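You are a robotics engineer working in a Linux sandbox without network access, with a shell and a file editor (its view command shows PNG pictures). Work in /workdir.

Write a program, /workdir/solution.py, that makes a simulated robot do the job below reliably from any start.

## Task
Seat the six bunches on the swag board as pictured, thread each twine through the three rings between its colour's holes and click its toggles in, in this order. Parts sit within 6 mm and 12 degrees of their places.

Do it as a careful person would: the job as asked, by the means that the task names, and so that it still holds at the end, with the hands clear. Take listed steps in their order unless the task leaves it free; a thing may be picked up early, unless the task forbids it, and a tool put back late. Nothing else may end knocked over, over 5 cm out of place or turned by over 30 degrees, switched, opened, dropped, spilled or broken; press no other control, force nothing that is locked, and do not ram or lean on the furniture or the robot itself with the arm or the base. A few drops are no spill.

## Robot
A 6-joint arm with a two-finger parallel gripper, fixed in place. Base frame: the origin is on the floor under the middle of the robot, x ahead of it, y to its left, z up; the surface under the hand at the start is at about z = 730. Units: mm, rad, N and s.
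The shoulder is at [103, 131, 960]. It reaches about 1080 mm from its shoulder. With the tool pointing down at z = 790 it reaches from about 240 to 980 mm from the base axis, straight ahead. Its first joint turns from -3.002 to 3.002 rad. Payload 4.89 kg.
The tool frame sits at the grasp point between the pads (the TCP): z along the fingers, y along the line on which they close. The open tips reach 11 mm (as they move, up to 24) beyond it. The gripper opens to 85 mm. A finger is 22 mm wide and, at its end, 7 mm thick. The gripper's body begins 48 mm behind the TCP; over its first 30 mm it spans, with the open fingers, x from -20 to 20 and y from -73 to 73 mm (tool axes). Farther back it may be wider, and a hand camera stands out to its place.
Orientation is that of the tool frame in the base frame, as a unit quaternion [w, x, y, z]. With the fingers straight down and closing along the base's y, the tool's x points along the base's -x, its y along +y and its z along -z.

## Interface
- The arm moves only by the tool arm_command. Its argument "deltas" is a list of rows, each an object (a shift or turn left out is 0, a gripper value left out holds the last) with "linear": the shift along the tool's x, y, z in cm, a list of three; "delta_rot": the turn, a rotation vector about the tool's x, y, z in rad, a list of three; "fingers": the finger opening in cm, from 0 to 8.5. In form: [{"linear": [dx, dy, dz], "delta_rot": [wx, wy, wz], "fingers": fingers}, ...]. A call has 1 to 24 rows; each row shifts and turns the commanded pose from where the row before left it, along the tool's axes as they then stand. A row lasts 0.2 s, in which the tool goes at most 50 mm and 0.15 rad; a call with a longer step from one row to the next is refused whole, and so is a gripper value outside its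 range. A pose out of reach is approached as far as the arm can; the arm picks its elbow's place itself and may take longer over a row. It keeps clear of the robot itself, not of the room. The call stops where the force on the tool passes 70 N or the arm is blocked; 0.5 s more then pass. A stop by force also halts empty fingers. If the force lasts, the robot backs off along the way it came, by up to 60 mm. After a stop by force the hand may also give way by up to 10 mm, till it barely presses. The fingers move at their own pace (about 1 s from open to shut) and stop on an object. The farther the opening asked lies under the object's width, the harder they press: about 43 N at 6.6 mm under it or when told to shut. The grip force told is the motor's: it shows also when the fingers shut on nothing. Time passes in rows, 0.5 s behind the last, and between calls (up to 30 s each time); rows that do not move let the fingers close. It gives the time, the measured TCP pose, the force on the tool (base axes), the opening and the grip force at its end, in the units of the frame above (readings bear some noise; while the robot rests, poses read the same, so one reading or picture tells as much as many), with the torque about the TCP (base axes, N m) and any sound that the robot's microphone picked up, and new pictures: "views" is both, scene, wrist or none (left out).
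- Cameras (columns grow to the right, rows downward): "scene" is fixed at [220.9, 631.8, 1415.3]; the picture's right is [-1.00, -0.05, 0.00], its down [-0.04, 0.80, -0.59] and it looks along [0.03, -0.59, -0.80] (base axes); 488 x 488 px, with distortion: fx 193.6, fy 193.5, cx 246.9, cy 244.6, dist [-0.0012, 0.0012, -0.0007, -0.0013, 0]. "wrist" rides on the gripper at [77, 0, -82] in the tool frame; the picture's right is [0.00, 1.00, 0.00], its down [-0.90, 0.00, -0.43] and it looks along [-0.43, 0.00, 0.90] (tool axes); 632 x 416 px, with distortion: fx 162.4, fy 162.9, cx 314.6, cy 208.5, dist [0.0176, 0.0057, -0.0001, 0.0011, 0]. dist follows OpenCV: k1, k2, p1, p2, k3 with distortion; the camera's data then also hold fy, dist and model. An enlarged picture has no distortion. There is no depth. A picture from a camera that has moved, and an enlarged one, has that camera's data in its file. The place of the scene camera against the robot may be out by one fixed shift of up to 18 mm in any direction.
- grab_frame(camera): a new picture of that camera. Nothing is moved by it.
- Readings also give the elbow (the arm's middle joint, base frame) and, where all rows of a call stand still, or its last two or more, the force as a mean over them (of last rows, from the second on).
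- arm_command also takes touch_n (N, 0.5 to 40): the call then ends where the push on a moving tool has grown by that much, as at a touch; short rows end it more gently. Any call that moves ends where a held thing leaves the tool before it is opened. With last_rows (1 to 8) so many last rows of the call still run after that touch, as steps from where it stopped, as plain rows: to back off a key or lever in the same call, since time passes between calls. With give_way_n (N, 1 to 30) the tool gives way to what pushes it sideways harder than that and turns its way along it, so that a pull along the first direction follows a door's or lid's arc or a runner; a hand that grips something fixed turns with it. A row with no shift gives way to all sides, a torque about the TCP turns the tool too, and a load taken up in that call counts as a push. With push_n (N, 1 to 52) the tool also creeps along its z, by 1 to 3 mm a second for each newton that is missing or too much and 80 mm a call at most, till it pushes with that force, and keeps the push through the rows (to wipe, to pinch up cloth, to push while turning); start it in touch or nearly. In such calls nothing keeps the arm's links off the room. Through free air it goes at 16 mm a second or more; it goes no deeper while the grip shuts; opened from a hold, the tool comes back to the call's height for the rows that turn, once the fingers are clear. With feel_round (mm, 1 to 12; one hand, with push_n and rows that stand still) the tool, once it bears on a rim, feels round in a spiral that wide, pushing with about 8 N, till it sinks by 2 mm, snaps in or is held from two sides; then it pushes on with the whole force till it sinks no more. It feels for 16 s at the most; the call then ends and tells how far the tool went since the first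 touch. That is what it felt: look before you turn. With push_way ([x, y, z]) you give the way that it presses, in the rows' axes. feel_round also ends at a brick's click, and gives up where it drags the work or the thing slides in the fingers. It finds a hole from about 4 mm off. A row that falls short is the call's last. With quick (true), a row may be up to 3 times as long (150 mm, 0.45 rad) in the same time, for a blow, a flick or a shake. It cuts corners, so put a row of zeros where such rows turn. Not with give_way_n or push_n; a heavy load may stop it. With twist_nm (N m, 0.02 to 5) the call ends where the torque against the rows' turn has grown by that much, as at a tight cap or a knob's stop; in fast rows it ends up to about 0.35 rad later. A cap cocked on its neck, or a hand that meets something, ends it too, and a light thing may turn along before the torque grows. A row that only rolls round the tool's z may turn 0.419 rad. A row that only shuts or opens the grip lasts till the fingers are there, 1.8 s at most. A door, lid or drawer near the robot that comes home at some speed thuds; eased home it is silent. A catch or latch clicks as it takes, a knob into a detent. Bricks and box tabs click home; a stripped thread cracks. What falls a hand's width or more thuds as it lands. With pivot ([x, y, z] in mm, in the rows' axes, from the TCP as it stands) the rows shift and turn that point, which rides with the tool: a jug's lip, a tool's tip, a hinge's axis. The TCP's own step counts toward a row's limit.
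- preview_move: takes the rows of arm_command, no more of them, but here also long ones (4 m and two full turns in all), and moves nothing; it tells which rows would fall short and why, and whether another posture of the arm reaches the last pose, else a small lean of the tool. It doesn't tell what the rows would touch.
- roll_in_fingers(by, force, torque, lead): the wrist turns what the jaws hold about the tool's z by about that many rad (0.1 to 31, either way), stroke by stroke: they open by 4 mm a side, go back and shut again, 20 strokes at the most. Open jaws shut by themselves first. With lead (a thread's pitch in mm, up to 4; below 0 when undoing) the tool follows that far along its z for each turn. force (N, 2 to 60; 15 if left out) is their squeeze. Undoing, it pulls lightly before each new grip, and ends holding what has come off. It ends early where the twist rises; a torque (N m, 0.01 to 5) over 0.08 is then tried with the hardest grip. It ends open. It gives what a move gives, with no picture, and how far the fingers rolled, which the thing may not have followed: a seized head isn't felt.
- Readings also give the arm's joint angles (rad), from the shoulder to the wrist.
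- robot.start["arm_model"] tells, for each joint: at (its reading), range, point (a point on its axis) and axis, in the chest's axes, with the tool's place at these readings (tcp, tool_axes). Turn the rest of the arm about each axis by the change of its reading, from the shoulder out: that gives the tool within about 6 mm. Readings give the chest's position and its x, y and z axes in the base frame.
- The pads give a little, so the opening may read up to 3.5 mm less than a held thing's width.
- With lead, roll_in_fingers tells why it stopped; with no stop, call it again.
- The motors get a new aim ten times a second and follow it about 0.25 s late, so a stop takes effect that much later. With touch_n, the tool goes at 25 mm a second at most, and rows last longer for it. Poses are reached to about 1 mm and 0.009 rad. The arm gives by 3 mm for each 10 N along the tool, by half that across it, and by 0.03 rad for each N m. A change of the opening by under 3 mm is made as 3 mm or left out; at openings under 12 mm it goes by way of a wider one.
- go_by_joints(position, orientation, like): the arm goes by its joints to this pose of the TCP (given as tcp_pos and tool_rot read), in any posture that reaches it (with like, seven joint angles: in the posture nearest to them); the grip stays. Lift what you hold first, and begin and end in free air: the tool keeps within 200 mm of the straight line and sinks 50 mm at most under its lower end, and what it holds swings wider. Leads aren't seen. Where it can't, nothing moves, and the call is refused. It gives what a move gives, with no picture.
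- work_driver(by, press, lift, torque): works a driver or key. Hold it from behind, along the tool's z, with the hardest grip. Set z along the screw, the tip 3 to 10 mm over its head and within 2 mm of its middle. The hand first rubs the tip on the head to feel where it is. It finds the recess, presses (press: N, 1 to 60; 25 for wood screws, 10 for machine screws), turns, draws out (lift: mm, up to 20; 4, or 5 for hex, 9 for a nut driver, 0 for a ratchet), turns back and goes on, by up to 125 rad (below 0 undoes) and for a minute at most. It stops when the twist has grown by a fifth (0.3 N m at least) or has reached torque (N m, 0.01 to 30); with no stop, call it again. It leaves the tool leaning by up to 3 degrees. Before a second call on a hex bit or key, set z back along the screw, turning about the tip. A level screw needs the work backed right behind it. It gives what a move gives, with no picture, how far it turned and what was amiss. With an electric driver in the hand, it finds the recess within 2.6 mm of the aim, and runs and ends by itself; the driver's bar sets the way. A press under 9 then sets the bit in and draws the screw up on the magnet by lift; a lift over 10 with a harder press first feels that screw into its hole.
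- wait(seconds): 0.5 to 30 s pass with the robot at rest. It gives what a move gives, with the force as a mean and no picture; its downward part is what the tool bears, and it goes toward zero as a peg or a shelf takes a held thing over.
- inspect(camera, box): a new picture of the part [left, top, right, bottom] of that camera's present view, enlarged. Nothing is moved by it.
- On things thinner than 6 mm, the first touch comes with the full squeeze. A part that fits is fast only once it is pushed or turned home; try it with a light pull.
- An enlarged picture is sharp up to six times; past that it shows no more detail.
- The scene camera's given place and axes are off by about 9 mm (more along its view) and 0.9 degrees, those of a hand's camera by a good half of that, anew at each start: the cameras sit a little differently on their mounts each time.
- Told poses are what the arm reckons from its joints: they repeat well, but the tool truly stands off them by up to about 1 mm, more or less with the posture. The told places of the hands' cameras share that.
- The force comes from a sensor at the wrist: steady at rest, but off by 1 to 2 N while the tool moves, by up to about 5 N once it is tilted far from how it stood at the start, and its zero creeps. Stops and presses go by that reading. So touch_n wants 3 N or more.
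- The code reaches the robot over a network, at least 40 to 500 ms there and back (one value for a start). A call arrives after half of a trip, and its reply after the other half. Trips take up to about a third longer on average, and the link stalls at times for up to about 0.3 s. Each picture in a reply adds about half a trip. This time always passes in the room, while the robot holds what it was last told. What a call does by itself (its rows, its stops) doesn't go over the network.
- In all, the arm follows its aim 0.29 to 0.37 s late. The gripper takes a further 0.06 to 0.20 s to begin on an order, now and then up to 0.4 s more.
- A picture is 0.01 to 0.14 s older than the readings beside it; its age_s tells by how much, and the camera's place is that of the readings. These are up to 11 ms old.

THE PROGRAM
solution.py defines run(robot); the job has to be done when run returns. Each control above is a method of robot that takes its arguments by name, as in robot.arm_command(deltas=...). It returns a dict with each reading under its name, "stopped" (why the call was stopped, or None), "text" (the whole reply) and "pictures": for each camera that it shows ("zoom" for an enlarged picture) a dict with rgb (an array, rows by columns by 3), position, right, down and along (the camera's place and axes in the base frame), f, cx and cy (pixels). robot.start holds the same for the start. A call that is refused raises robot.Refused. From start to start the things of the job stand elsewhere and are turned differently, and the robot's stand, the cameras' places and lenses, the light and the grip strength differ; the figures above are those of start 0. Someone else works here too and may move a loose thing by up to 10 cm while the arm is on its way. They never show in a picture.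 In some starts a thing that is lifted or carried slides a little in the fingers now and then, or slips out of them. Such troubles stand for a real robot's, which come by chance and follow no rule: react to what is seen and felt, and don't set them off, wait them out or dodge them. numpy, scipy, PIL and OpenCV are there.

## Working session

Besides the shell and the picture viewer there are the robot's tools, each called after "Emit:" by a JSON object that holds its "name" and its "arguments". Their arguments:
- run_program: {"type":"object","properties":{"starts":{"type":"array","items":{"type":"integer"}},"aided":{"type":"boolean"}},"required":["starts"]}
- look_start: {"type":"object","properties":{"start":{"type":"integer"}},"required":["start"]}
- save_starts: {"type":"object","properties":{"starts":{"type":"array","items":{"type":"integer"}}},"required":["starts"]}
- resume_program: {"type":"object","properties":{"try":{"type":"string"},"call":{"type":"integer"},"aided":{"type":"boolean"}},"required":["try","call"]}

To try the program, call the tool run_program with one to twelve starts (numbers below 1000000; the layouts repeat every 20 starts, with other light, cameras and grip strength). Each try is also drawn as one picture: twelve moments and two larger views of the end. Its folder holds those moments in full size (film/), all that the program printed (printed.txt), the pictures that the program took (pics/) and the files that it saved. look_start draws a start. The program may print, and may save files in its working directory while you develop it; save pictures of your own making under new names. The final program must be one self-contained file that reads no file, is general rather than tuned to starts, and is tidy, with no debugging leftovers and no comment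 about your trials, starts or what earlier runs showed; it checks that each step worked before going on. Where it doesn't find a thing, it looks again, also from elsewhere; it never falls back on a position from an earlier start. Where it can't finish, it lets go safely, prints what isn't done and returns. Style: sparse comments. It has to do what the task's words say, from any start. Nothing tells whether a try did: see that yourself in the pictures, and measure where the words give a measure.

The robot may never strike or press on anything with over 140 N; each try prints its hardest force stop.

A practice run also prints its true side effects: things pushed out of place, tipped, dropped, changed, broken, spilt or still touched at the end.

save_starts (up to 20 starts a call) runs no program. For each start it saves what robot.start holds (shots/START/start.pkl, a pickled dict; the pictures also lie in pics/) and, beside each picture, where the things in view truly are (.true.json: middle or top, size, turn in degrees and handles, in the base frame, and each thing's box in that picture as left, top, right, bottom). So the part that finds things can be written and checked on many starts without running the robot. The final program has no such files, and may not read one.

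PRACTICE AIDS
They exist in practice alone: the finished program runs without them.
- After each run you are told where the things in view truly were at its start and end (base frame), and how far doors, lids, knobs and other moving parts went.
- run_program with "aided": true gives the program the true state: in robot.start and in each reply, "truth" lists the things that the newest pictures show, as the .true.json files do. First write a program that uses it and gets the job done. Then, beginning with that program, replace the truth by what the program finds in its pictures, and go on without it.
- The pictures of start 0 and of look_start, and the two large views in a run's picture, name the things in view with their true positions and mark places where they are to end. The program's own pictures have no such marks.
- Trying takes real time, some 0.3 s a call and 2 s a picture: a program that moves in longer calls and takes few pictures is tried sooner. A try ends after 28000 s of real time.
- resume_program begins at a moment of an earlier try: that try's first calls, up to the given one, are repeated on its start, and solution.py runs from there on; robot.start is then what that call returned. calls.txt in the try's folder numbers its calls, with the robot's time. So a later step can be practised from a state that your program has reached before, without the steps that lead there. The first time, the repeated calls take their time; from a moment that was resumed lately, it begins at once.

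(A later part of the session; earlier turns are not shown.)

```bash
cd /workdir && cat src/a_*.py src/b_*.py src/c_*.py
```

```text
"""Seat six bunches on the swag board, thread both twines and click their toggles in.

Work is done in the board's frame, in mm: u along the board toward the blue end,
v toward the rail with the holes, z up from the board's face.
"""
from collections import Counter
from functools import cached_property, partial
from itertools import product

import cv2
import numpy as np
from scipy import ndimage
from scipy.optimize import least_squares
from scipy.spatial.transform import Rotation

BOARD_HALF = (410.0, 180.0)
BOARD_THICKNESS = 11.0
TABLE_HEIGHT = 730.0
RAIL_TOP = 16.0
RAIL_EDGE = 141.4
# Boxes as (u0, u1, v0, v1, top): the rail with the holes, the rail with the notches.
RAILS = ((-380.0, 380.0, RAIL_EDGE, 174.0, RAIL_TOP), (-320.0, 320.0, 90.0, 100.0, 13.0))
HOLE_V = 158.0
HOLES = (("red", -345.0), ("red", -28.0), ("blue", 28.0), ("blue", 345.0))
DISC_RADIUS = 12.4
SLOTS = (-275.0, -185.0, -95.0, 95.0, 185.0, 275.0)
SEAT_V = 128.0
RING_RADIUS, RING_TUBE, RING_HEIGHT = 15.5, 2.6, 18.2

TIP = 24.0
FINGER_HALF_WIDTH, FINGER_THICKNESS = 11.0, 7.0
CAMERA_IN_TOOL = np.array([77.0, 0.0, -82.0])
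UP = np.array([0.0, 0.0, 1.0])
SIX_WAYS = np.vstack([np.eye(3), -np.eye(3)])


class Failed(Exception):
    pass


def vec(*values):
    return np.array(values, float)


def unit(v):
    return v / np.linalg.norm(v)


def turn(rotvec):
    return cv2.Rodrigues(np.asarray(rotvec, float))[0]


def rotvec_of(matrix):
    return Rotation.from_matrix(matrix).as_rotvec()


def rot_x(angle):
    return turn((angle, 0, 0))


def rot_y(angle):
    return turn((0, angle, 0))


def rot_z(angle):
    return turn((0, 0, angle))


def wrap(angle):
    return (angle + np.pi) % (2 * np.pi) - np.pi


def heading(direction):
    return float(np.arctan2(direction[1], direction[0]))


def level(yaw):
    return vec(np.cos(yaw), np.sin(yaw), 0)


def pointing_down(yaw, tilt=0.0, roll=0.0):
    """Tool axes with the camera's side toward yaw; a positive tilt swings the tips to that side."""
    return rot_z(yaw) @ np.diag([1.0, -1.0, -1.0]) @ rot_x(roll) @ rot_y(tilt)


class Frame:
    """A level frame within the robot's base frame."""

    def __init__(self, origin=(0, 0, 0), yaw=0.0):
        self.origin, self.yaw, self.axes = np.array(origin, float), yaw, rot_z(yaw)

    def from_base(self, points):
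        return (np.asarray(points, float) - self.origin) @ self.axes

    def to_base(self, points):
        return np.asarray(points, float) @ self.axes.T + self.origin


class View:
    """A picture with its camera's pose in a frame, corrected by the camera's mounting error."""

    def __init__(self, picture, frame, mount=np.zeros(6), hand=()):
        self.picture, self.rgb, self.hand = picture, picture["rgb"], hand
        told = np.array([picture["right"], picture["down"], picture["along"]], float).T
        left, _, right = np.linalg.svd(told)
        told = left @ right
        self.eye = frame.from_base(picture["position"] + told @ mount[:3])
        self.axes = frame.axes.T @ told @ turn(mount[3:])
        self.f = picture["f"]
        self.centre = vec(picture["cx"], picture["cy"])
        self.dist = picture.get("dist")

    def project(self, points):
        local = (np.asarray(points, float) - self.eye) @ self.axes
        flat = local[..., :2] / np.maximum(local[..., 2:], 1e-3)
        if self.dist is not None:
            r2 = np.minimum((flat ** 2).sum(-1, keepdims=True), 9.0)
            flat = flat * (1 + self.dist[0] * r2 + self.dist[1] * r2 ** 2)
        return self.centre + self.f * flat

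    def rays(self, pixels):
        flat = (np.asarray(pixels, float) - self.centre) / self.f
        return np.concatenate([flat, np.ones_like(flat[..., :1])], -1) @ self.axes.T

    def on_level(self, pixels, z):
        rays = self.rays(pixels)
        return self.eye + rays * (z - self.eye[2]) / rays[..., 2:]

    def shows(self, pixels, margin=1):
        height, width = self.rgb.shape[:2]
        x, y = pixels[..., 0], pixels[..., 1]
        return (x >= margin) & (y >= margin) & (x < width - 1 - margin) & (y < height - 1 - margin)

    def scale_at(self, point):
        """Pixels to the millimetre."""
        return self.f / max((point - self.eye) @ self.axes[:, 2], 1.0)

    @cached_property
    def logs(self):
        return np.log(cv2.GaussianBlur(self.rgb.astype(np.float32), (0, 0), 0.9) + 6)

    def tones_against_wood(self, undo_glare):
        """Brightness, red over green and blue over green, as logarithms relative to the board's wood."""
        red, green, blue = np.moveaxis(self.logs, -1, 0)
        tones = np.dstack([green, red - green, blue - green])
        pixels = self.project(level_grid((-400, -175), (400, 135), 4, 0))
        seen = self.sample(tones, pixels)[self.shows(pixels) & (self.sample(self.free, pixels) > 0.5)]
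        # Sunlit wood saturates the picture's red; only its blue still tells how bright it is.
        glaring = undo_glare & (seen[:, 0] + seen[:, 1] > np.log(250))
        wood = (seen[:, 2] < -0.12) & (seen[:, 1] > 0) & (seen[:, 1] < 0.33) & ~glaring
        usual = np.median(seen[wood], 0) if wood.sum() > 50 else vec(5.1, 0.15, -0.32)
        if glaring.sum() > 50:
            usual[0] = np.median((seen[:, 0] + seen[:, 2])[wood | glaring]) - usual[2]
        return tones - np.float32(usual)

    @cached_property
    def tones(self):
        return self.tones_against_wood(undo_glare=False)

    @cached_property
    def leaf_tones(self):
        """Leaves are darker than the wood and do not saturate along with it."""
        return self.tones_against_wood(undo_glare=True)

    @cached_property
    def free(self):
        """1 where the hand does not hide the scene."""
        return 1 - self.covered_by(self.hand)

    def covered_by(self, solids):
        mask = np.zeros(self.rgb.shape[:2], np.uint8)
        for corners in solids:
            cv2.fillConvexPoly(mask, cv2.convexHull(np.int32(np.round(np.clip(self.project(corners), -9999, 9999)))), 1)
        return np.float32(mask)

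    @cached_property
    def edges(self):
        """Thin edges as (cos, sin) of twice their normal's angle, weighted by how distinct they are."""
        red, green, blue = np.moveaxis(cv2.GaussianBlur(self.logs, (0, 0), 0.8), -1, 0)
        layers = np.dstack([0.3 * red + 0.5 * green + 0.2 * blue, 2 * (red - green), 1.5 * (green - blue)])
        dx, dy = cv2.Sobel(layers, -1, 1, 0) / 8, cv2.Sobel(layers, -1, 0, 1) / 8
        xx, yy, xy = (dx * dx).sum(-1), (dy * dy).sum(-1), (dx * dy).sum(-1)
        size, angle = np.sqrt(xx + yy), 0.5 * np.arctan2(2 * xy, xx - yy)
        pixels = np.stack(np.meshgrid(np.arange(size.shape[1]), np.arange(size.shape[0])), -1)
        across = np.stack([np.cos(angle), np.sin(angle)], -1)
        crest = (size >= self.sample(size, pixels + across)) & (size >= self.sample(size, pixels - across))
        weight = crest * size ** 2 / (size ** 2 + (1.5 * np.median(size) + 0.006) ** 2)
        weight *= cv2.erode(self.free, np.ones((5, 5)))
        return np.float32(np.dstack([weight * np.cos(2 * angle), weight * np.sin(2 * angle)]))

    def sample(self, image, pixels):
        flat = np.clip(pixels.reshape(-1, 2), -9, 9999).astype(np.float32)
        padded = np.pad(flat, ((0, -len(flat) % 1024), (0, 0))).reshape(-1, 1024, 2)
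        values = cv2.remap(image, padded, None, cv2.INTER_LINEAR, borderMode=cv2.BORDER_REPLICATE)
        return values.reshape(-1, *image.shape[2:])[:len(flat)].reshape(pixels.shape[:-1] + image.shape[2:])


def floor_under(points):
    """The height of the board's face or, beside it, of the table."""
    return np.where((np.abs(points[..., :2]) < BOARD_HALF).all(-1), 0.0, -BOARD_THICKNESS)


def box_corners(xs, ys, zs):
    return vec(*[(x, y, z) for x in xs for y in ys for z in zs])


def level_grid(low, high, cell, z):
    x, y = np.meshgrid(np.arange(low[0], high[0], cell), np.arange(low[1], high[1], cell))
    return np.stack([x, y, np.full_like(x, z, dtype=float)], -1)


# ---------------------------------------------------------------- finding the board

def board_guesses(views):
    """Likely frames of the board: a pale wooden oblong with the blue table all round it."""
    cell, reach = 10.0, 1300.0
    z = TABLE_HEIGHT + BOARD_THICKNESS
    grid = level_grid((-reach, -reach), (reach, reach), cell, z)
    inside, around = np.zeros((2,) + grid.shape[:2], np.float32)
    for view in views:
        pixels = view.project(grid)
        red, green, blue = np.moveaxis(view.sample(view.logs, pixels), -1, 0)
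        seen = view.shows(pixels) & (np.maximum(red, blue) > np.log(55))
        wood = (red - blue > 0.2) & (red - green < 0.3)
        table = (blue - red > 0.25) & (blue - green > 0.12)
        inside += seen * (wood - 2.0 * table - 0.2 * ~wood)
        around += seen * (table - 1.0 * wood - 0.3 * ~table)
    window = level_grid((-550, -550), (551, 551), cell, 0)
    guesses = []
    for yaw in np.radians(np.arange(0, 180, 3)):
        beyond = (np.abs((window @ rot_z(yaw))[..., :2]) - BOARD_HALF).max(-1)
        score = (cv2.filter2D(inside, -1, np.float32(beyond < 0), borderType=cv2.BORDER_CONSTANT)
                 + cv2.filter2D(around, -1, np.float32((beyond > 5) & (beyond < 75)), borderType=cv2.BORDER_CONSTANT))
        score[np.linalg.norm(grid[..., :2], axis=-1) > 950] = -np.inf
        best = np.unravel_index(score.argmax(), score.shape)
        facing = yaw if grid[best] @ rot_z(yaw)[:, 1] < 0 else yaw + np.pi
        guesses.append((score[best], Frame(grid[best], wrap(facing))))
    distinct = []
    for _, frame in sorted(guesses, key=lambda guess: -guess[0]):
        if all(np.linalg.norm(frame.origin - other.origin) > 150 or abs(wrap(frame.yaw - other.yaw)) > 0.4
               for other in distinct):
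            distinct.append(frame)
    return distinct[:3]


def dye(view, colour):
    """How strongly each pixel leans to a twine's colour; wood lies well under zero."""
    red, green, blue = np.moveaxis(view.logs, -1, 0)
    if colour == "blue":
        return blue - 0.5 * (red + green) - 0.12
    return red + 0.9 * blue - 1.9 * green - 0.36


def find_discs(view, colour):
    """The coloured discs round the holes, each as (middle, pixels on its rim)."""
    strength = dye(view, colour)
    outlines, _ = cv2.findContours(np.uint8(strength > 0), cv2.RETR_LIST, cv2.CHAIN_APPROX_NONE)
    angles = np.linspace(0, 2 * np.pi, 48, endpoint=False)
    spokes = np.stack([np.cos(angles), np.sin(angles), 0 * angles], -1)
    radii = np.linspace(DISC_RADIUS - 3.5, DISC_RADIUS + 3.0, 40)
    discs = []
    for outline in outlines:
        pixels = outline[:, 0].astype(float)
        if len(pixels) < 16 or not view.shows(pixels).all():
            continue
        rim = view.on_level(pixels, RAIL_TOP)
        middle = (rim.min(0) + rim.max(0)) / 2
        spread = np.linalg.norm(rim - middle, axis=1)
        if abs(spread.mean() - DISC_RADIUS) > 2.5 or spread.std() > 1.3:
            continue
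        profile = view.sample(strength, view.project(middle + spokes[:, None] * radii[:, None]))
        inner, outer = profile[:, :5].mean(1, keepdims=True), profile[:, -4:].mean(1, keepdims=True)
        share = np.clip((profile - outer) / np.maximum(inner - outer, 1e-3), 0, 1).mean(1)
        edge = middle + spokes * (radii[0] + share * (radii[-1] - radii[0]))[:, None]
        discs.append((middle, view.project(edge)))
    return discs


def hole_place(index):
    return vec(HOLES[index][1], HOLE_V, RAIL_TOP)


def frame_from_discs(views, frame):
    """The board's frame from three or more of its four discs, or None."""
    found = {colour: [middle for view in views for middle, _ in find_discs(view, colour)]
             for colour in ("red", "blue")}
    best = (2, 0.0, None)
    for first, second in ((0, 2), (0, 3), (1, 3)):
        for red in found["red"]:
            for blue in found["blue"]:
                span = HOLES[second][1] - HOLES[first][1]
                misfit = abs(np.linalg.norm(blue - red) / span - 1)
                if misfit > 0.07:
                    continue
                along = (blue - red) / span
                middle = red - along * HOLES[first][1]
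                count = sum(any(np.linalg.norm(middle + along * u - other) < 14 for other in found[colour])
                            for colour, u in HOLES)
                if (count, -misfit) > best[:2]:
                    yaw = heading(along)
                    origin = middle - rot_z(yaw) @ vec(0, HOLE_V, RAIL_TOP)
                    best = (count, -misfit, Frame(frame.to_base(origin), frame.yaw + yaw))
    return best[2]


def calibrate(sightings, frame):
    """The board's frame and the camera's mounting error that best explain (picture, hole, rim) sightings."""
    def unpack(x):
        return Frame(frame.origin + x[6:9], frame.yaw + x[9]), x[:6]

    def misfits(x):
        trial, mount = unpack(x)
        rims = [np.linalg.norm(View(picture, trial, mount).on_level(rim, RAIL_TOP) - hole_place(hole), axis=1)
                for picture, hole, rim in sightings]
        return np.concatenate([np.concatenate(rims) - x[10], x[:3] / 20, x[3:6] * 5])

    fit = least_squares(misfits, np.r_[np.zeros(10), DISC_RADIUS], loss="soft_l1", f_scale=0.4,
                        x_scale=[1, 1, 1, 0.01, 0.01, 0.01, 1, 1, 1, 0.01, 1])
    return (*unpack(fit.x), float(np.median(np.abs(fit.fun))))


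# ---------------------------------------------------------------- seeing the bunches

# The tones of the leaves, in the pictured order from the red end, and those of other things.
LEAVES = {"teal": (-0.3, -0.62, 0.21), "white": (-0.1, -0.17, 0.2), "red": (-1.3, 0.9, 0.2),
          "green": (-0.25, -0.42, -0.26), "purple": (-0.7, 0.2, 0.85), "black": (-0.8, -0.29, 0.25)}
BACKGROUNDS = ((-0.1, 0.0, 0.0), (-0.7, 0.0, 0.0), (-0.35, 0.22, -0.1), (-0.45, -0.38, 0.5), (-0.3, -0.7, 0.85))
LEAF_OFFSET = vec(-88.0, 0.0, -6.0)
STEM_OFFSET = vec(-39.0, 0.0, -8.7)
RING_CIRCLE = vec(*[(RING_RADIUS * np.cos(a), 0, RING_RADIUS * np.sin(a)) for a in np.radians(np.arange(0, 360, 8))])


def spin(roll, pitch, yaw):
    """Axes for arrays of angles; x heads toward yaw and rises by pitch."""
    return Rotation.from_euler("xyz", np.stack([roll, -pitch, yaw], -1)).as_matrix()


class Part:
    """A rigid thing: place is (u, v, z, roll, pitch, yaw), and its x axis leads to the ring or the pin."""

    def __init__(self, place, score=0.0):
        self.place, self.score = np.array(place, float), score
        self.middle, self.axes = self.place[:3], spin(*self.place[3:])
        self.roll, self.pitch, self.yaw = self.place[3:]
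        self.axis = self.axes[:, 0]

    def at(self, points):
        return self.middle + np.asarray(points, float) @ self.axes.T


def search(score, starts, spread, rounds, count=160):
    """Climb to the best of score(places) by sampling ever more closely round the best places so far."""
    random = np.random.default_rng(0)
    places = np.atleast_2d(starts)
    for shrink in np.geomspace(1, 0.12, rounds):
        drawn = places[random.integers(len(places), size=count)]
        drawn = drawn + shrink * spread * random.normal(size=drawn.shape) * (random.random(drawn.shape) < 0.6)
        pool = np.vstack([places, places.mean(0), drawn])
        scores = score(pool)
        order = np.argsort(-scores)[:8]
        places = pool[order]
    return places[0], float(scores[order[0]])


def bunch_tubes():
    """Ring, collar and stem as tube sections (middle, direction, radius), about the ring's middle."""
    tubes = [(RING_RADIUS * vec(np.cos(a), 0, np.sin(a)), vec(-np.sin(a), 0, np.cos(a)), RING_TUBE)
             for a in np.radians(np.arange(-165, 166, 10))]
    tubes += [(vec(x, 0, -8.7), vec(1, 0, 0), 8.6) for x in np.linspace(-23.8, -19.4, 5)]
    tubes += [(vec(x, 0, -8.7), vec(1, 0, 0), 5.9) for x in np.linspace(-53, -31, 14)]
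    tubes += [(vec(x, 7.4 * np.sin(a), 7.4 * np.cos(a) - 8.7), vec(0, np.cos(a), -np.sin(a)), 0.0)
              for x in (-26.4, -17.2) for a in np.radians((-50, -30, 30, 50))]
    return [np.array(column) for column in zip(*tubes)]


BUNCH_TUBES = bunch_tubes()


def bunch_outline(view, places):
    """Pixels on the outline of a bunch at each of the places, and the outline's directions."""
    middles, directions, radii = BUNCH_TUBES
    axes = spin(*places[:, 3:].T).transpose(0, 2, 1)
    middles, directions = places[:, None, :3] + middles @ axes, directions @ axes
    aside = np.cross(directions, middles - view.eye)
    aside *= radii[:, None] / np.linalg.norm(aside, axis=-1, keepdims=True)
    runs = view.project(middles + directions) - view.project(middles)
    return view.project(np.hstack([middles + aside, middles - aside])), np.hstack([runs, runs])


def edge_match(views, near, blur):
    """A score for places of a bunch: how well its outline lies on edges, blurred by that many mm."""
    fields = []
    for view in views:
        sigma = max(blur * view.scale_at(near), 0.8)
        fields.append(cv2.GaussianBlur(view.edges, (0, 0), sigma) * sigma * 2.5)

    def score(places):
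        total = 0
        for view, field in zip(views, fields):
            pixels, runs = bunch_outline(view, places)
            found = view.sample(field, pixels) * view.shows(pixels)[..., None]
            x, y = runs[..., 0], runs[..., 1]
            agree = (found[..., 0] * (y * y - x * x) - found[..., 1] * 2 * x * y) / (x * x + y * y + 1e-6)
            total = total + np.clip(agree, -0.3, 1.0).mean(1)
        lowest = places[:, 2] - RING_RADIUS * np.abs(np.cos(places[:, 3])) - RING_TUBE
        return total / len(views) - 0.03 * np.maximum(floor_under(places) - 3 - lowest, 0)
    return score


def fit_bunch(views, guess, reach=4.0, level=False):
    """Refine a bunch's place; level keeps its height and lean as they are."""
    place, loose = guess.place, vec(1, 1, 0, 0, 0, 1) if level else vec(1, 1, 0.7, 2.0, 0.7, 1)
    for blur in [blur for blur in (3.0, 1.4, 0.6) if blur < reach]:
        spread = min(reach, 2.2 * blur) * vec(1, 1, 1, 0.025, 0.025, 0.025) * loose
        place, score = search(edge_match(views, guess.middle, blur), place, spread, 7)
    ring = Part(place).at(RING_CIRCLE)
    tone = np.vstack([view.sample(view.tones, view.project(ring)) for view in views])
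    wooden = np.mean(tone[:, 1] - tone[:, 2] > 0.1)
    return Part(place, score * min(0.4 + 1.2 * wooden, 1))


def level_bunch_round(view, leaves):
    """The likeliest place of a bunch that lies level with its leaves at that spot."""
    yaws, back, aside = np.meshgrid(np.radians(np.arange(-180, 180, 3)), np.arange(70, 108, 3.0),
                                    np.arange(-9, 10, 3.0), indexing="ij")
    zero = 0 * yaws
    places = np.stack([leaves[0] + back * np.cos(yaws) - aside * np.sin(yaws),
                       leaves[1] + back * np.sin(yaws) + aside * np.cos(yaws),
                       zero + RING_HEIGHT, zero, zero, yaws], -1).reshape(len(yaws), -1, 6)
    score = edge_match([view], leaves, 1.4)
    scores = np.array([score(row) for row in places])
    best = scores.max(1)
    peaks = np.nonzero(best == ndimage.maximum_filter1d(best, 7, mode="wrap"))[0]
    fits = [fit_bunch([view], Part(places[i, scores[i].argmax()]), 2.5, level=True)
            for i in peaks[np.argsort(-best[peaks])[:3]]]
    return max(fits, key=lambda part: part.score)


def leaning_bunch_round(views, leaves, others):
    """The likeliest place of a bunch that has fallen anyhow with its leaves at that spot, the others apart."""
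    drawn = np.random.default_rng(0).uniform((-1.7, -0.45, -np.pi, 72, -12, 6, 0), (1.7, 0.6, np.pi, 106, 12, 6, 28),
                                             (80000, 7))
    middles = leaves + drawn[:, 6:] * UP + (spin(*drawn[:, :3].T) @ drawn[:, 3:6, None])[..., 0]
    places = np.c_[middles, drawn[:, :3]][(middles[:, 2] > floor_under(middles)) & (middles[:, 2] < 70)]
    scores = np.concatenate(list(map(edge_match(views, leaves, 3.0), np.array_split(places, 60))))
    fits = []
    for _ in range(12):
        place = places[scores.argmax()]
        scores[(np.linalg.norm(places[:, :3] - place[:3], axis=1) < 9) & (np.abs(places[:, 3] - place[3]) < 0.6)] = -1
        fits.append(fit_bunch(views, Part(place), 6.0))
    return max(fits, key=lambda part: part.score - any(np.linalg.norm(part.middle - other.middle) < 12
                                                       for other in others))


def leaf_kinds(tone):
    """For each tone relative to the board: its index in LEAVES, or a higher one."""
    kinds = vec(*LEAVES.values(), *BACKGROUNDS)
    return (((tone[..., None, :] - kinds) * vec(0.22, 1, 1)) ** 2).sum(-1).argmin(-1)


def find_leaves(views, name, low=(-520, -290), high=(520, 200)):
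    """Spots where leaves of that colour lie, best first, each as (share of a disc they fill, spot)."""
    cell = 2.0
    grid = level_grid(low, high, cell, RING_HEIGHT + LEAF_OFFSET[2])
    votes, seen = np.zeros((2,) + grid.shape[:2], np.float32)
    for view in views:
        pixels = view.project(grid)
        shown = view.shows(pixels) * view.sample(view.free, pixels)
        tone = view.sample(view.leaf_tones, pixels)
        light = np.float32(tone[..., 0])
        rough = cv2.GaussianBlur(np.abs(light - cv2.medianBlur(light, 5)), (0, 0), 2)
        votes += shown * (leaf_kinds(tone) == list(LEAVES).index(name)) * np.clip(rough / 0.03 - 0.3, 0, 1)
        seen += shown
    filled = cv2.GaussianBlur(votes / np.maximum(seen, 1), (0, 0), 15 / cell)
    peaks = (filled == ndimage.maximum_filter(filled, 25)) & (filled > 0.16)
    return sorted(zip(filled[peaks], grid[peaks]), key=lambda peak: -peak[0])
```

```bash
cd /workdir && cat src/d_*.py src/e_*.py
```

```text
# ---------------------------------------------------------------- seeing the toggles

# Along a toggle's axis: where the twine enters, where the taper ends, the face, the end of the pin.
REAR, SHOULDER, FACE, PIN_END = -16.0, -9.7, 14.6, 25.0
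TOGGLE_FLAT, TOGGLE_RIDGE, PIN_RADIUS = 6.5, 7.5, 3.0


def prism(*sections):
    return vec(*[(x, radius * np.sin(a), radius * np.cos(a)) for x, radius in sections
                 for a in np.radians(np.arange(0, 360, 60))])


TOGGLE_BODY = prism((REAR, 4.0), (SHOULDER, TOGGLE_RIDGE), (FACE, TOGGLE_RIDGE))
TOGGLE_PIN = prism((FACE, 3.2), (PIN_END, 3.2))
COMPASS = vec(*[(np.cos(a), np.sin(a)) for a in np.radians(np.arange(0, 360, 12))])


def ring_solids(rings, tube):
    solids = []
    for ring in rings:
        middles = ring.at([RING_RADIUS * vec(np.cos(a), 0, np.sin(a)) for a in np.radians(np.arange(0, 361, 20))])
        ball = tube * np.vstack([SIX_WAYS, box_corners(*[(-0.58, 0.58)] * 3)])
        solids += [np.vstack([a + ball, b + ball]) for a, b in zip(middles, middles[1:])]
    return solids


def twine_colour(view, colour):
    """From -1 to 1: whether each pixel has the twine's colour and is not the table."""
    _, redness, blueness = np.moveaxis(view.tones, -1, 0)
    if colour == "red":
        lead = np.minimum(redness + 0.9 * blueness - 0.36, 0.6 * redness - blueness + 0.1)
    else:
        pixels = np.stack(np.meshgrid(*[np.arange(size) for size in view.rgb.shape[1::-1]]), -1)
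        outside = (np.abs(view.on_level(pixels, 0)[..., :2]) > vec(*BOARD_HALF) - 2).any(-1)
        table = blueness[outside & (blueness > 0.3) & (blueness < 0.65)]
        bluer = 2.5 * (blueness - (np.median(table) if len(table) > 500 else 0.5) - 0.1)
        lead = np.minimum(np.where(outside, bluer, blueness - 0.5 * redness - 0.48), 0.05 - redness)
    return np.clip(lead / 0.1, 0, 1) + np.clip((lead + 0.1) / 0.08, -1, 0)


def toggle_evidence(view, colour, rings=(), twin=None):
    """Like twine_colour, but neutral on the discs, on a twin toggle and where a ring or the hand may hide a toggle."""
    evidence = twine_colour(view, colour)
    circle = (DISC_RADIUS + 1.2) * np.c_[COMPASS, np.zeros(len(COMPASS))]
    solids = [hole_place(i) + circle for i, hole in enumerate(HOLES) if hole[0] == colour]
    solids += [twin.at(1.1 * TOGGLE_BODY)] if twin else []
    alike = view.covered_by([solid for solid in solids if view.shows(view.project(solid.mean(0)), -150)])
    near = [ring for ring in rings if view.shows(view.project(ring.middle), -150)]
    hidden = np.maximum(view.covered_by(ring_solids(near, RING_TUBE + 1.0)), 1 - view.free)
    return np.float32(np.where(evidence > 0, evidence * (1 - alike), evidence * (1 - hidden)))


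def outline_of(view, places, corners):
    """The outline of a convex solid at each of the places, as columns and rows."""
    pixels = view.project(places[:, None, :3] + corners @ spin(*places[:, 3:].T).transpose(0, 2, 1))
    outline = np.take_along_axis(pixels, (pixels @ COMPASS.T).argmax(1)[..., None], 1)
    return outline[:, None, :, 0], outline[:, None, :, 1]


def spans(x, y, rows):
    """From which column to which each of the rows runs within an outline."""
    share = (rows[..., None] - y) / (np.roll(y, -1, -1) - y + 1e-9)
    crossings, crosses = x + share * (np.roll(x, -1, -1) - x), (share >= 0) & (share <= 1)
    return np.where(crosses, crossings, 1e4).min(-1), np.where(crosses, crossings, -1e4).max(-1)


def silhouette_sum(view, running_sum, places, corners):
    """The sum of an image over a solid less what the pin hides, from the image's running sum along its rows."""
    x, y = outline_of(view, places, corners)
    top, height = y.min(-1), np.ptp(y, axis=-1)
    rows = top + height * (np.arange(40) + 0.5) / 40
    left, right = spans(x, y, rows)
    pin_left, pin_right = spans(*outline_of(view, places, TOGGLE_PIN), rows)
    facing = ((view.eye - places[:, :3]) * spin(*places[:, 3:].T)[..., 0]).sum(1, keepdims=True) > FACE
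    pin_left = np.clip(pin_left, left, right)
    pin_right = np.where(facing & (corners is TOGGLE_BODY), np.clip(pin_right, pin_left, right), pin_left)
    ends = np.stack([left, pin_left, pin_right, right]) - 0.5
    sums = view.sample(running_sum, np.stack([ends, np.broadcast_to(rows, ends.shape)], -1))
    return (sums[1] - sums[0] + sums[3] - sums[2]).mean(1) * height[:, 0]


class ToggleMatch:
    """A score for places of a toggle: the area of its colour that it covers less that of other colours."""

    def __init__(self, views, evidence, near):
        self.views, self.near = views, near
        images = [evidence(view) for view in views]
        for image in images:
            image[[0, -1]] = 0
        self.sums = [np.cumsum(image, 1) for image in images]
        self.coloured = [np.cumsum(np.maximum(image, 0), 1) for image in images]
        self.plain = [np.cumsum(np.minimum(image, 0), 1) for image in images]

    def area(self, images, places, corners=TOGGLE_BODY):
        return np.array([silhouette_sum(view, image, places, corners) / view.scale_at(self.near) ** 2
                         for view, image in zip(self.views, images)])

    def __call__(self, places):
        lowest = places[:, 2] + np.minimum(SHOULDER * np.sin(places[:, 4]), FACE * np.sin(places[:, 4]))
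        sunk = np.maximum(floor_under(places) + 6.0 * np.cos(places[:, 4]) - lowest, 0)
        return self.area(self.sums, places).mean(0) - 30 * sunk

    def quality(self, place):
        """Near 1 if every view shows the toggle's colour all over the toggle."""
        places = np.array([place])
        coloured, plain = self.area(self.coloured, places), self.area(self.plain, places)
        return float(((coloured + plain) / np.maximum(coloured - plain, 150)).min())

    def sense(self, place):
        """Above 0 if the twine leaves the toggle at its rear, below 0 if at its pin."""
        places = np.array([place])
        twine, pin = prism((REAR - 1, 2.5), (REAR - 7, 3.5)), prism((FACE + 3, 2.5), (FACE + 9, 3.5))
        return float((self.area(self.coloured, places, twine) - self.area(self.coloured, places, pin)).mean())


def fit_toggle(match, start, reach=4.0):
    spread = vec(1, 1, 1, 0.04, 0.06, 0.06)
    place, _ = search(match, start, reach * spread, 8, 80)
    rolled = [search(match, (*place[:3], roll, *place[4:]), spread, 6, 60) for roll in (-0.35, 0, 0.35)]
    place, _ = search(match, max(rolled, key=lambda fit: fit[1])[0], 0.7 * spread * vec(1, 1, 1, 4, 1, 1), 9, 80)
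    return Part(place, match.quality(place))


def toggle_spots(view, evidence, z):
    """Where a view shows patches of a toggle's colour which are too thick for twine, thickest first."""
    thickness = cv2.distanceTransform(np.uint8(evidence(view) > 0.3), cv2.DIST_L2, 5)
    rows, columns = np.nonzero(thickness > 1.5)
    spots = view.on_level(np.c_[columns, rows], z)
    radii = thickness[rows, columns] * ((spots - view.eye) @ view.axes[:, 2]) / view.f
    found = []
    while len(radii) and radii.max() > 3.0 and len(found) < 12:
        around = np.linalg.norm(spots - spots[radii.argmax()], axis=1) < 22
        found.append(np.average(spots[around], axis=0, weights=radii[around] ** 3))
        spots, radii = spots[~around], radii[~around]
    return found


def lying_flat(toggle):
    """The toggle set square on the board or on the rail, or None if it does not lie so."""
    for floor in (floor_under(toggle.middle), RAIL_TOP):
        # Twine close beside a toggle makes it seem higher, and on the open board nothing could hold it up.
        leeway = 7.0 if floor == 0 and toggle.middle[1] < RAILS[1][2] - 20 else 3.5
        if -2.5 < toggle.middle[2] - floor - TOGGLE_FLAT < leeway and abs(toggle.pitch) < 0.14:
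            return Part((*toggle.middle[:2], floor + TOGGLE_FLAT, 0, 0, toggle.yaw), toggle.score)
    return None


def end_for_end(toggle):
    """The same body with its pin where the twine is."""
    return Part((*toggle.at((FACE + REAR, 0, 0)), -toggle.roll, -toggle.pitch, toggle.yaw + np.pi), toggle.score)


def toggle_at_spot(views, evidence, spot):
    """The toggle near a spot seen in the first view, whatever its height and direction."""
    match = ToggleMatch(views, evidence, spot)
    ray = (views[0].eye - spot) / (views[0].eye - spot)[2]
    places = vec(*[(*(spot + ray * (z - spot[2]) + along * vec(np.cos(yaw), np.sin(yaw), 0)), 0, pitch, yaw)
                   for z, pitch in ((floor_under(spot) + 6.5, 0), (12, -0.4), (12, 0.4), (17, -0.8), (17, 0.8),
                                    (21, 0), (31, -1.5))
                   for yaw in np.radians(np.arange(0, 360, 15)) for along in (-7, 0, 7)])
    first = fit_toggle(match, places[np.argmax(match(places))])
    second = fit_toggle(match, end_for_end(first).place, 2.0)
    toggle = max(first, second, key=lambda part: match(part.place[None])[0] + 2 * match.sense(part.place))
    if flat := lying_flat(toggle):
        return Part(search(match, flat.place, vec(1, 1, 0, 0, 0, 0.05), 6, 60)[0], toggle.score)
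    return toggle


# ---------------------------------------------------------------- the arm

WRIST_LENGTH, WRIST_ASIDE, WRIST_LINK = 242.0, 134.0, 100.0
TWIST_LIMIT = 3.0
FOREARM_HEIGHT = 92.0


class Pose:
    """Where the middle of the shut fingertips is, and how the tool is turned (see pointing_down)."""

    def __init__(self, tip, yaw, tilt=0.0, roll=0.0):
        self.tip, self.angles = np.array(tip, float), vec(yaw, tilt, roll)
        self.axes = pointing_down(yaw, tilt, roll)
        self.tcp = self.tip - TIP * self.axes[:, 2]

    @classmethod
    def of(cls, tip, axes):
        yaw = heading(np.cross(UP, axes[:, 1]))
        rest = pointing_down(yaw).T @ axes
        return cls(tip, yaw, np.arctan2(rest[0, 2], rest[0, 0]), np.arctan2(rest[2, 1], rest[1, 1]))

    @classmethod
    def viewing(cls, target, distance, yaw, slant=0.0, tilt=0.0, roll=0.0):
        """The camera is that far from the target; a positive slant puts it toward the fingers in the picture."""
        axes = pointing_down(yaw, tilt, roll)
        eye = target - distance * axes @ vec(-np.sin(slant), 0, np.cos(slant))
        return cls(eye + axes @ (TIP * UP - CAMERA_IN_TOOL), yaw, tilt, roll)

    def at(self, tip):
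        return Pose(tip, *self.angles)

    def shifted(self, shift):
        return self.at(self.tip + shift)

    def at_height(self, z):
        return self.at(vec(self.tip[0], self.tip[1], z))

    def at_least(self, z):
        return self.at_height(max(self.tip[2], z))

    def is_near(self, other):
        return np.linalg.norm(self.tip - other.tip) < 1.5 and np.abs(self.axes - other.axes).max() < 0.03

    def to_tool(self, points):
        return (points - self.tip) @ self.axes

    def from_tool(self, points):
        return self.tip + points @ self.axes.T

    def hand(self, opening):
        """The gripper as convex solids."""
        gap, solids = opening / 2, []
        for side in (-1, 1):
            pad = box_corners((-11.3, 11.3), (gap - 0.3, gap + 7.5), (0.3, -38))
            back = np.vstack([box_corners((-9, 9), (gap + 5, gap + 13), (-10,)),
                              box_corners((-14, 14), (gap + 3, gap + 22), (-40,))])
            links = np.vstack([box_corners((-20, 20), (gap - 1, gap + 36), (-36,)),
                               box_corners((-22, 22), (0, 75), (-85,))])
            solids += [self.from_tool(part * vec(1, side, 1)) for part in (pad, back, links)]
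        return solids


class Arm:
    def __init__(self, robot):
        self.robot, self.frame, self.mount = robot, Frame(), np.zeros(6)
        self.lens = robot.start["pictures"]["wrist"]
        self.shoulder = np.array(robot.start["arm_model"]["point"][0], float)
        self.snaps = 0
        self.read(robot.start)
        self.aim = self.pose

    def read(self, reply):
        self.reply = reply
        w, x, y, z = reply["tool_rot"]
        axes = self.frame.axes.T @ Rotation.from_quat([x, y, z, w]).as_matrix()
        self.pose = Pose.of(self.frame.from_base(reply["tcp_pos"]) + TIP * axes[:, 2], axes)
        self.force = np.array(reply["force"]) @ self.frame.axes
        self.opening = reply["opening"]
        self.snaps += any(line.startswith("heard") and "snap" in line for line in reply["text"].splitlines())
        return reply

    def use_frame(self, frame):
        tip, (yaw, tilt, roll) = self.frame.to_base(self.aim.tip), self.aim.angles
        self.aim = Pose(frame.from_base(tip), yaw + self.frame.yaw - frame.yaw, tilt, roll)
        self.frame = frame
        self.read(self.reply)

    def wrist(self, pose):
        """The middle of the wrist, and the direction from there to the forearm's end."""
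        middle = pose.tcp - WRIST_LENGTH * pose.axes[:, 2]
        x, y, _ = middle - self.frame.from_base(self.shoulder)
        pan = np.arctan2(y, x) - np.arcsin(min(WRIST_ASIDE / np.hypot(x, y), 1))
        return middle, unit(np.cross(vec(-np.sin(pan), np.cos(pan), 0), pose.axes[:, 2]))

    def twist(self, pose):
        """How far the last joint is from the middle of its range."""
        inward = self.wrist(pose)[1] @ pose.axes
        return float(np.arctan2(inward[1], inward[0]))

    def in_range(self, pose):
        twist = self.twist(pose)
        return Pose(pose.tip, pose.angles[0] - twist + np.clip(twist, -TWIST_LIMIT, TWIST_LIMIT), *pose.angles[1:])

    def can(self, *goals):
        """Whether the arm can go through the goals with its forearm well above the work."""
        if any(middle[2] + WRIST_LINK * inward[2] < FOREARM_HEIGHT for middle, inward in map(self.wrist, goals)):
            return False
        rows = self.rows(self.route(goals, 250.0, 0.55))
        return len(rows) <= 24 and "short" not in self.robot.preview_move(deltas=rows)["text"]

    def path(self, start, goal, step, turn_step):
        change = goal.angles - start.angles
        twisted = self.twist(goal) - self.twist(start)
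        change[0] = twisted + wrap(change[0] - twisted)
        way = np.linalg.norm(goal.tip - start.tip) + TIP * np.abs(change[1:]).sum()
        way += TIP * abs(change[0]) * max(np.abs(start.angles[1:]).sum(), np.abs(goal.angles[1:]).sum())
        count = int(np.ceil(max(way / step, np.abs(change).sum() / turn_step, 1)))
        return [Pose(start.tip + (goal.tip - start.tip) * share, *(start.angles + change * share))
                for share in np.arange(1, count + 1) / count]

    def route(self, goals, step, turn_step):
        poses = [self.aim]
        for goal in goals:
            poses += self.path(poses[-1], goal, step, turn_step)
        return poses

    @staticmethod
    def rows(poses):
        return [{"linear": ((b.tcp - a.tcp) @ a.axes / 10).tolist(), "delta_rot": rotvec_of(a.axes.T @ b.axes).tolist()}
                for a, b in zip(poses, poses[1:])]

    def move(self, *goals, step=40.0, turn_step=0.14, fingers=None, **options):
        """Go through the goals; True if the tool got there without being stopped."""
        poses = self.route(goals, step, turn_step)
        rows = self.rows(poses) + ([] if options else [{}])
        if fingers is not None:
            rows[0]["fingers"] = fingers / 10
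        for first in range(0, len(rows), 24):
            reply = self.read(self.robot.arm_command(deltas=rows[first:first + 24], **options))
            aim = poses[min(first + 24, len(poses) - 1)]
            off, tilted = self.pose.tip - aim.tip, rotvec_of(self.pose.axes @ aim.axes.T)
            if reply["stopped"] or np.linalg.norm(off) > 3.5 or np.linalg.norm(tilted) > 0.04:
                pressing = not reply["stopped"] and np.linalg.norm(self.force) > 7
                self.aim = aim if pressing else self.pose
                return False
        self.aim = Pose.of(aim.tip + 0.5 * off, turn(0.3 * tilted) @ aim.axes)
        return True

    def feel_round(self, way):
        """Push that way and feel round in a spiral till the held thing sinks in."""
        self.read(self.robot.arm_command(deltas=[{}], push_n=8, feel_round=5, push_way=(way @ self.aim.axes).tolist()))
        self.aim = self.pose

    def set_fingers(self, opening):
        self.read(self.robot.arm_command(deltas=[{"fingers": opening / 10}]))
        return self.opening

    def camera(self):
        """A view without a picture, for where the hand camera now stands."""
        start = self.robot.start
        w, x, y, z = start["tool_rot"]
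        change = self.frame.axes @ self.pose.axes @ Rotation.from_quat([x, y, z, w]).as_matrix().T
        moved = {name: change @ self.lens[name] for name in ("right", "down", "along")}
        moved["position"] = self.frame.to_base(self.pose.tcp) + change @ (self.lens["position"] - start["tcp_pos"])
        return View({**self.lens, **moved}, self.frame, self.mount)

    def look(self, points=None, margin=0.0):
        """The hand camera's picture, enlarged to the given points and a margin round them."""
        if points is None:
            return self.view_of(self.robot.grab_frame(camera="wrist")["pictures"]["wrist"])
        points = np.atleast_2d(points)
        pixels = self.camera().project(np.vstack([points + margin * side for side in SIX_WAYS]))
        size = np.array(self.lens["rgb"].shape[1::-1], float)
        low, high = np.clip(pixels.min(0), 0, size), np.clip(pixels.max(0), 0, size)
        half = size / 2 * np.clip(((high - low) / size).max(), 1 / 6, 1)
        middle = np.clip((low + high) / 2, half, size - half)
        box = [int(round(value)) for value in (*(middle - half), *(middle + half))]
        return self.view_of(self.robot.inspect(camera="wrist", box=box)["pictures"]["zoom"])

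    def view_of(self, picture):
        return View(picture, self.frame, self.mount, self.pose.hand(self.opening))
```

```bash
cd /workdir && cat src/f_*.py src/g_*.py
```

```text
# ---------------------------------------------------------------- room for the hand

# Each finger as boxes: half width, thickness, and from where to where behind its tip.
FINGER_BOXES = vec((11, 6.6, 0, 38), (9.5, 12, 5.8, 21), (9.5, 13.4, 8.5, 21), (13.5, 19, 21, 30),
                   (14, 25, 30, 40), (19.5, 33, 40, 55), (20, 45, 55, 70))
# The gripper's body, the wrist and the camera, as (low, high) corners about the fingertips.
BODY_BOXES = vec(((-20, -68, -102), (20, 68, -70)), ((-42, -45, -300), (42, 45, -102)),
                 ((45, -40, -130), (100, 40, -92)))
# Fingertips that reach less far below a toggle's axis may ride up over its facets or off its pin.
BODY_DEPTH, PIN_DEPTH = 3.7, 4.5
BLOCKS = (*RAILS, (-BOARD_HALF[0], BOARD_HALF[0], -BOARD_HALF[1], BOARD_HALF[1], 0.0))


def hand_boxes(opening):
    gap = opening / 2
    finger = vec(*[((-half, gap, -far), (half, gap + thick, -near)) for half, thick, near, far in FINGER_BOXES])
    return np.vstack([finger, np.sort(finger * vec(1, -1, 1), axis=1), BODY_BOXES])


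def box_distance(points, low, high):
    beyond = np.maximum(low - points, points - high)
    return np.sqrt((np.maximum(beyond, 0) ** 2).sum(-1)) + np.minimum(beyond.max(-1), 0)


def ground_distance(points):
    """How far points are from the table, the board and its rails."""
    blocks = [box_distance(points, vec(u0, v0, -50), vec(u1, v1, top)) for u0, u1, v0, v1, top in BLOCKS]
    return np.min([points[..., 2] + BOARD_THICKNESS, *blocks], axis=0)


def edge_balls():
    edges = []
    for u0, u1, v0, v1, top in BLOCKS:
        edges += [(u, v, top, 0) for u in np.arange(u0, u1, 2.0) for v in (v0, v1)]
        edges += [(u, v, top, 0) for v in np.arange(v0, v1, 2.0) for u in (u0, u1)]
    return vec(*edges)


def balls_of(part, balls):
    return np.c_[part.at(balls[:, :3]), balls[:, 3]]


EDGE_BALLS = edge_balls()
BUNCH_BALLS = vec(*[(*point, RING_TUBE) for point in RING_CIRCLE],
                  *[(x, 7 * np.sin(a), 7 * np.cos(a) - 8.7, 1.6) for x in (-25, -21.7, -18.5)
                    for a in np.radians(np.arange(-100, 101, 20))],
                  *[(x, 0, -8.7, 5.9) for x in range(-60, -28, 4)],
                  *[(x, y, 0, 18.5) for x, y in ((-78, 0), (-92, -17), (-92, 17), (-108, -17), (-108, 0), (-108, 17))])
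TOGGLE_BALLS = vec(*[(x, 0, 0, TOGGLE_RIDGE) for x in range(-10, 20, 4)])
PIN_BALLS = vec(*[(x, 0, 0, PIN_RADIUS) for x in (16, 19, 22)])
TOGGLE_SKIN = np.c_[prism(*[(x, TOGGLE_RIDGE) for x in np.linspace(SHOULDER, FACE, 7)], (FACE, 5.0)), np.zeros(48)]


def clearances(poses, opening, balls):
    """For each pose, the least distance of the hand from the board, its rails and the balls (u, v, z, radius)."""
    tips, axes = np.float32([pose.tip for pose in poses]), np.float32([pose.axes for pose in poses])
    balls = np.vstack([EDGE_BALLS, balls])
    apart = np.linalg.norm(balls[:, :3] - tips.mean(0), axis=1)
    boxes = np.float32(hand_boxes(opening))
    corners = np.vstack([box_corners(*box.T) for box in boxes])
    least = ground_distance(tips[:, None] + corners @ axes.transpose(0, 2, 1)).min(1)
    spread = np.linalg.norm(tips - tips.mean(0), axis=1).max()
    for low, high in boxes:
        near = np.float32(balls[apart - balls[:, 3] < np.linalg.norm(np.maximum(-low, high)) + spread + 5])
        if len(near):
            local = (near[:, :3] - tips[:, None]) @ axes
            least = np.minimum(least, (box_distance(local, low, high) - near[:, 3]).min(1))
    return least


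class Hold:
    """How a part sits between the fingers: its middle in the tool, and the tool's tilt when it is level."""

    def __init__(self, pose, part):
        self.offset = pose.to_tool(part.middle) * vec(1, 0, 1)
        axis = part.axis @ pose.axes
        self.sign = 1 if axis[0] > 0 else -1
        self.lean = np.arctan2(self.sign * axis[2], self.sign * axis[0])

    def pose(self, middle, yaw, pitch=0.0):
        pose = Pose((0, 0, 0), yaw + np.pi * (self.sign < 0), self.lean + self.sign * pitch)
        return pose.at(middle - pose.axes @ self.offset)

    def part(self, pose):
        axis = pose.axes @ (self.sign * vec(np.cos(self.lean), 0, np.sin(self.lean)))
        yaw = pose.angles[0] + np.pi * (self.sign < 0)
        level = rot_z(yaw).T @ axis
        if abs(level[1]) > 0.05:
            return Part((*pose.from_tool(self.offset), 0, np.arcsin(axis[2]), heading(axis)))
        return Part((*pose.from_tool(self.offset), 0, np.arctan2(level[2], level[0]), yaw))


def toggle_grips(toggle, by_pin, balls):
    """Ways to take a toggle by its pin or its body, best first, each as (merit, clearance, pose, opening)."""
    first, last = (FACE, PIN_END) if by_pin else (SHOULDER, FACE)
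    line = toggle.at([(x, 0, 0) for x in np.linspace(first + 0.5, last - 0.5, 20)])
    stations = FACE + FINGER_HALF_WIDTH + vec(1.5, 3, 4.5) if by_pin else vec(-14, -8, 2, 12, 18)
    poses, merits = [], []
    for roll in np.radians(np.arange(-32, 33, 8)):
        for slant in np.radians((-36, -24, -12, 0, 12, 24, 36)):
            axes = spin(roll, toggle.pitch, toggle.yaw) @ np.diag([1.0, -1.0, -1.0]) @ rot_y(slant)
            if axes[2, 2] > -0.78:
                continue
            for station in stations:
                overhang = np.sign(station - (first + last) / 2) * (by_pin or abs(station) > 5)
                edge = station - FINGER_HALF_WIDTH * overhang
                for depth in (1.0, 1.8, 2.5, 3.2, 4.0, 5.0, 6.0) if by_pin else (1.0, 2.5, 4.0, 6.0):
                    pose = Pose.of(toggle.at((edge, 0, 0)) + axes @ vec(station - edge, 0, depth), axes)
                    local = pose.to_tool(line)
                    inside = np.minimum(-local[:, 2], FINGER_HALF_WIDTH - np.abs(local[:, 0]))
                    length = np.clip(inside, 0, 3).mean() / 3 * (last - first)
                    if length > 4:
                        poses.append(pose)
                        reach = -local[inside > 0, 2].mean() if by_pin else depth
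                        shallow = max((PIN_DEPTH if by_pin else BODY_DEPTH) - reach, 0)
                        merits.append(0.35 * min(length, 7) + 3 * axes[2, 2] ** 2 - 3 - shallow)
    if not poses:
        return []
    opening, shut = (12.0, 2 * PIN_RADIUS) if by_pin else (20.0, 2 * TOGGLE_FLAT)
    room = clearances(poses, opening, np.vstack([balls, balls_of(toggle, TOGGLE_SKIN)]) if by_pin else balls)
    room = np.minimum(room, clearances(poses, shut, balls) + 1)
    return sorted(((merit + min(gap, 2.5), gap, pose, opening) for merit, gap, pose in zip(merits, room, poses)),
                  key=lambda grip: -grip[0])


def room_gained(toggle, along, shift, balls):
    """About how much farther from the rails and the balls a toggle gets when it is shifted at a point of its length."""
    def room(line):
        rails = [box_distance(line[:, :2], vec(u0, v0), vec(u1, v1)) for u0, u1, v0, v1, _ in RAILS]
        others = (np.linalg.norm(balls[:, :3] - line[:, None], axis=2) - balls[:, 3]).min(1)
        return min(np.min(rails), 25) + np.minimum(others, 40).mean()

    stations = vec(-14, 4, 23)
    before = toggle.middle + np.outer(stations, toggle.axis)
    swing = np.outer((stations - along) * (along - 3) / 500, shift - shift @ toggle.axis * toggle.axis)
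    return 3 * (room(before + (shift + swing) / 3) - room(before))


def toggle_strokes(toggle, balls, urge):
    """Short strokes of the shut fingertips that push a toggle or drag it by its top, as (merit, start, end)."""
    faces = ((0, FINGER_HALF_WIDTH, 4.5), (np.pi / 2, FINGER_THICKNESS, 8.5))
    starts, ends, gains = [], [], []
    for (along, radius), yaw, length in product(((-8, TOGGLE_RIDGE), (9, TOGGLE_RIDGE), (22, PIN_RADIUS)),
                                                np.radians(np.arange(0, 360, 30)), (10, 16)):
        point, way, across = toggle.at((along, 0, 0)), level(yaw), level(yaw + np.pi / 2)
        gain = room_gained(toggle, along, (length - 4) * way, balls)
        for (turned, ahead, wide), aside in product(faces, (0, -1, 1)):
            beside, top = radius + ahead + 2, radius + 1.1
            for behind, rise, sink, effect in ((beside, -0.35 * radius, 0, 1), (beside, 0.4 * radius, 0, 0.8),
                                               (ahead - 3, top, 4, 0.6), (2 - ahead, top, 4, 0.3)):
                starts.append(Pose(point - behind * way + aside * wide * across + rise * UP, yaw + turned))
                ends.append(starts[-1].shifted(length * way - sink * UP))
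                gains.append(effect * (gain + urge) - 0.7 * abs(aside))
    own = balls_of(toggle, np.vstack([TOGGLE_SKIN, PIN_BALLS]))
    gaps = np.minimum(clearances(starts, 0, np.vstack([balls, own])), clearances(ends, 0, balls))
    return list(zip(vec(*gains) + 10 * np.minimum(gaps, 0.8), starts, ends))


# ---------------------------------------------------------------- measuring the board

TO_RAIL = np.pi / 2


def locate_board(arm):
    """Find the board, then measure it and the hand camera's mounting on the four discs."""
    views = [View(picture, Frame()) for picture in arm.robot.start["pictures"].values()]
    for attempt in range(4):
        for guess in board_guesses(views):
            arm.use_frame(guess)
            arm.move(Pose((40 * attempt, 0, 230 + 30 * attempt), TO_RAIL), fingers=30)
            ends = vec((-470, HOLE_V, RAIL_TOP), (0, HOLE_V, RAIL_TOP), (470, HOLE_V, RAIL_TOP))
            frame = frame_from_discs([arm.look(ends[:2], 60), arm.look(ends[1:], 60)], guess)
            if frame is not None:
                arm.use_frame(frame)
                if measure_board(arm):
                    return
            views.append(View(arm.look().picture, Frame()))
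        views.append(View(arm.robot.grab_frame(camera="scene")["pictures"]["scene"], Frame()))
    raise Failed("the swag board was not found")


def measure_board(arm):
    middle = vec(0, HOLE_V, RAIL_TOP)
    stations = [((1, 2), Pose.viewing(middle, 250, TO_RAIL)),
                ((0,), Pose.viewing(hole_place(0), 160, TO_RAIL)),
                ((1, 2), Pose.viewing(middle, 175, 0.15, 0.2, -0.45)),
                ((1, 2), Pose.viewing(middle, 150, TO_RAIL, -0.2)),
                ((1, 2), Pose.viewing(middle, 175, np.pi - 0.15, 0.2, -0.45)),
                ((3,), Pose.viewing(hole_place(3), 160, TO_RAIL))]
    sightings = []
    for holes, station in stations:
        arm.move(station)
        view = arm.look([hole_place(hole) for hole in holes], 28)
        for hole in holes:
            sightings += [(view.picture, hole, rim) for place, rim in find_discs(view, HOLES[hole][0])
                          if np.linalg.norm(place - hole_place(hole)) < 25]
    if len(sightings) < 8 or not {0, 3} & {hole for _, hole, _ in sightings}:
        return False
    frame, mount, misfit = calibrate(sightings, arm.frame)
    if misfit > 0.6:
        return False
    arm.mount = mount
    arm.use_frame(frame)
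    return True
```

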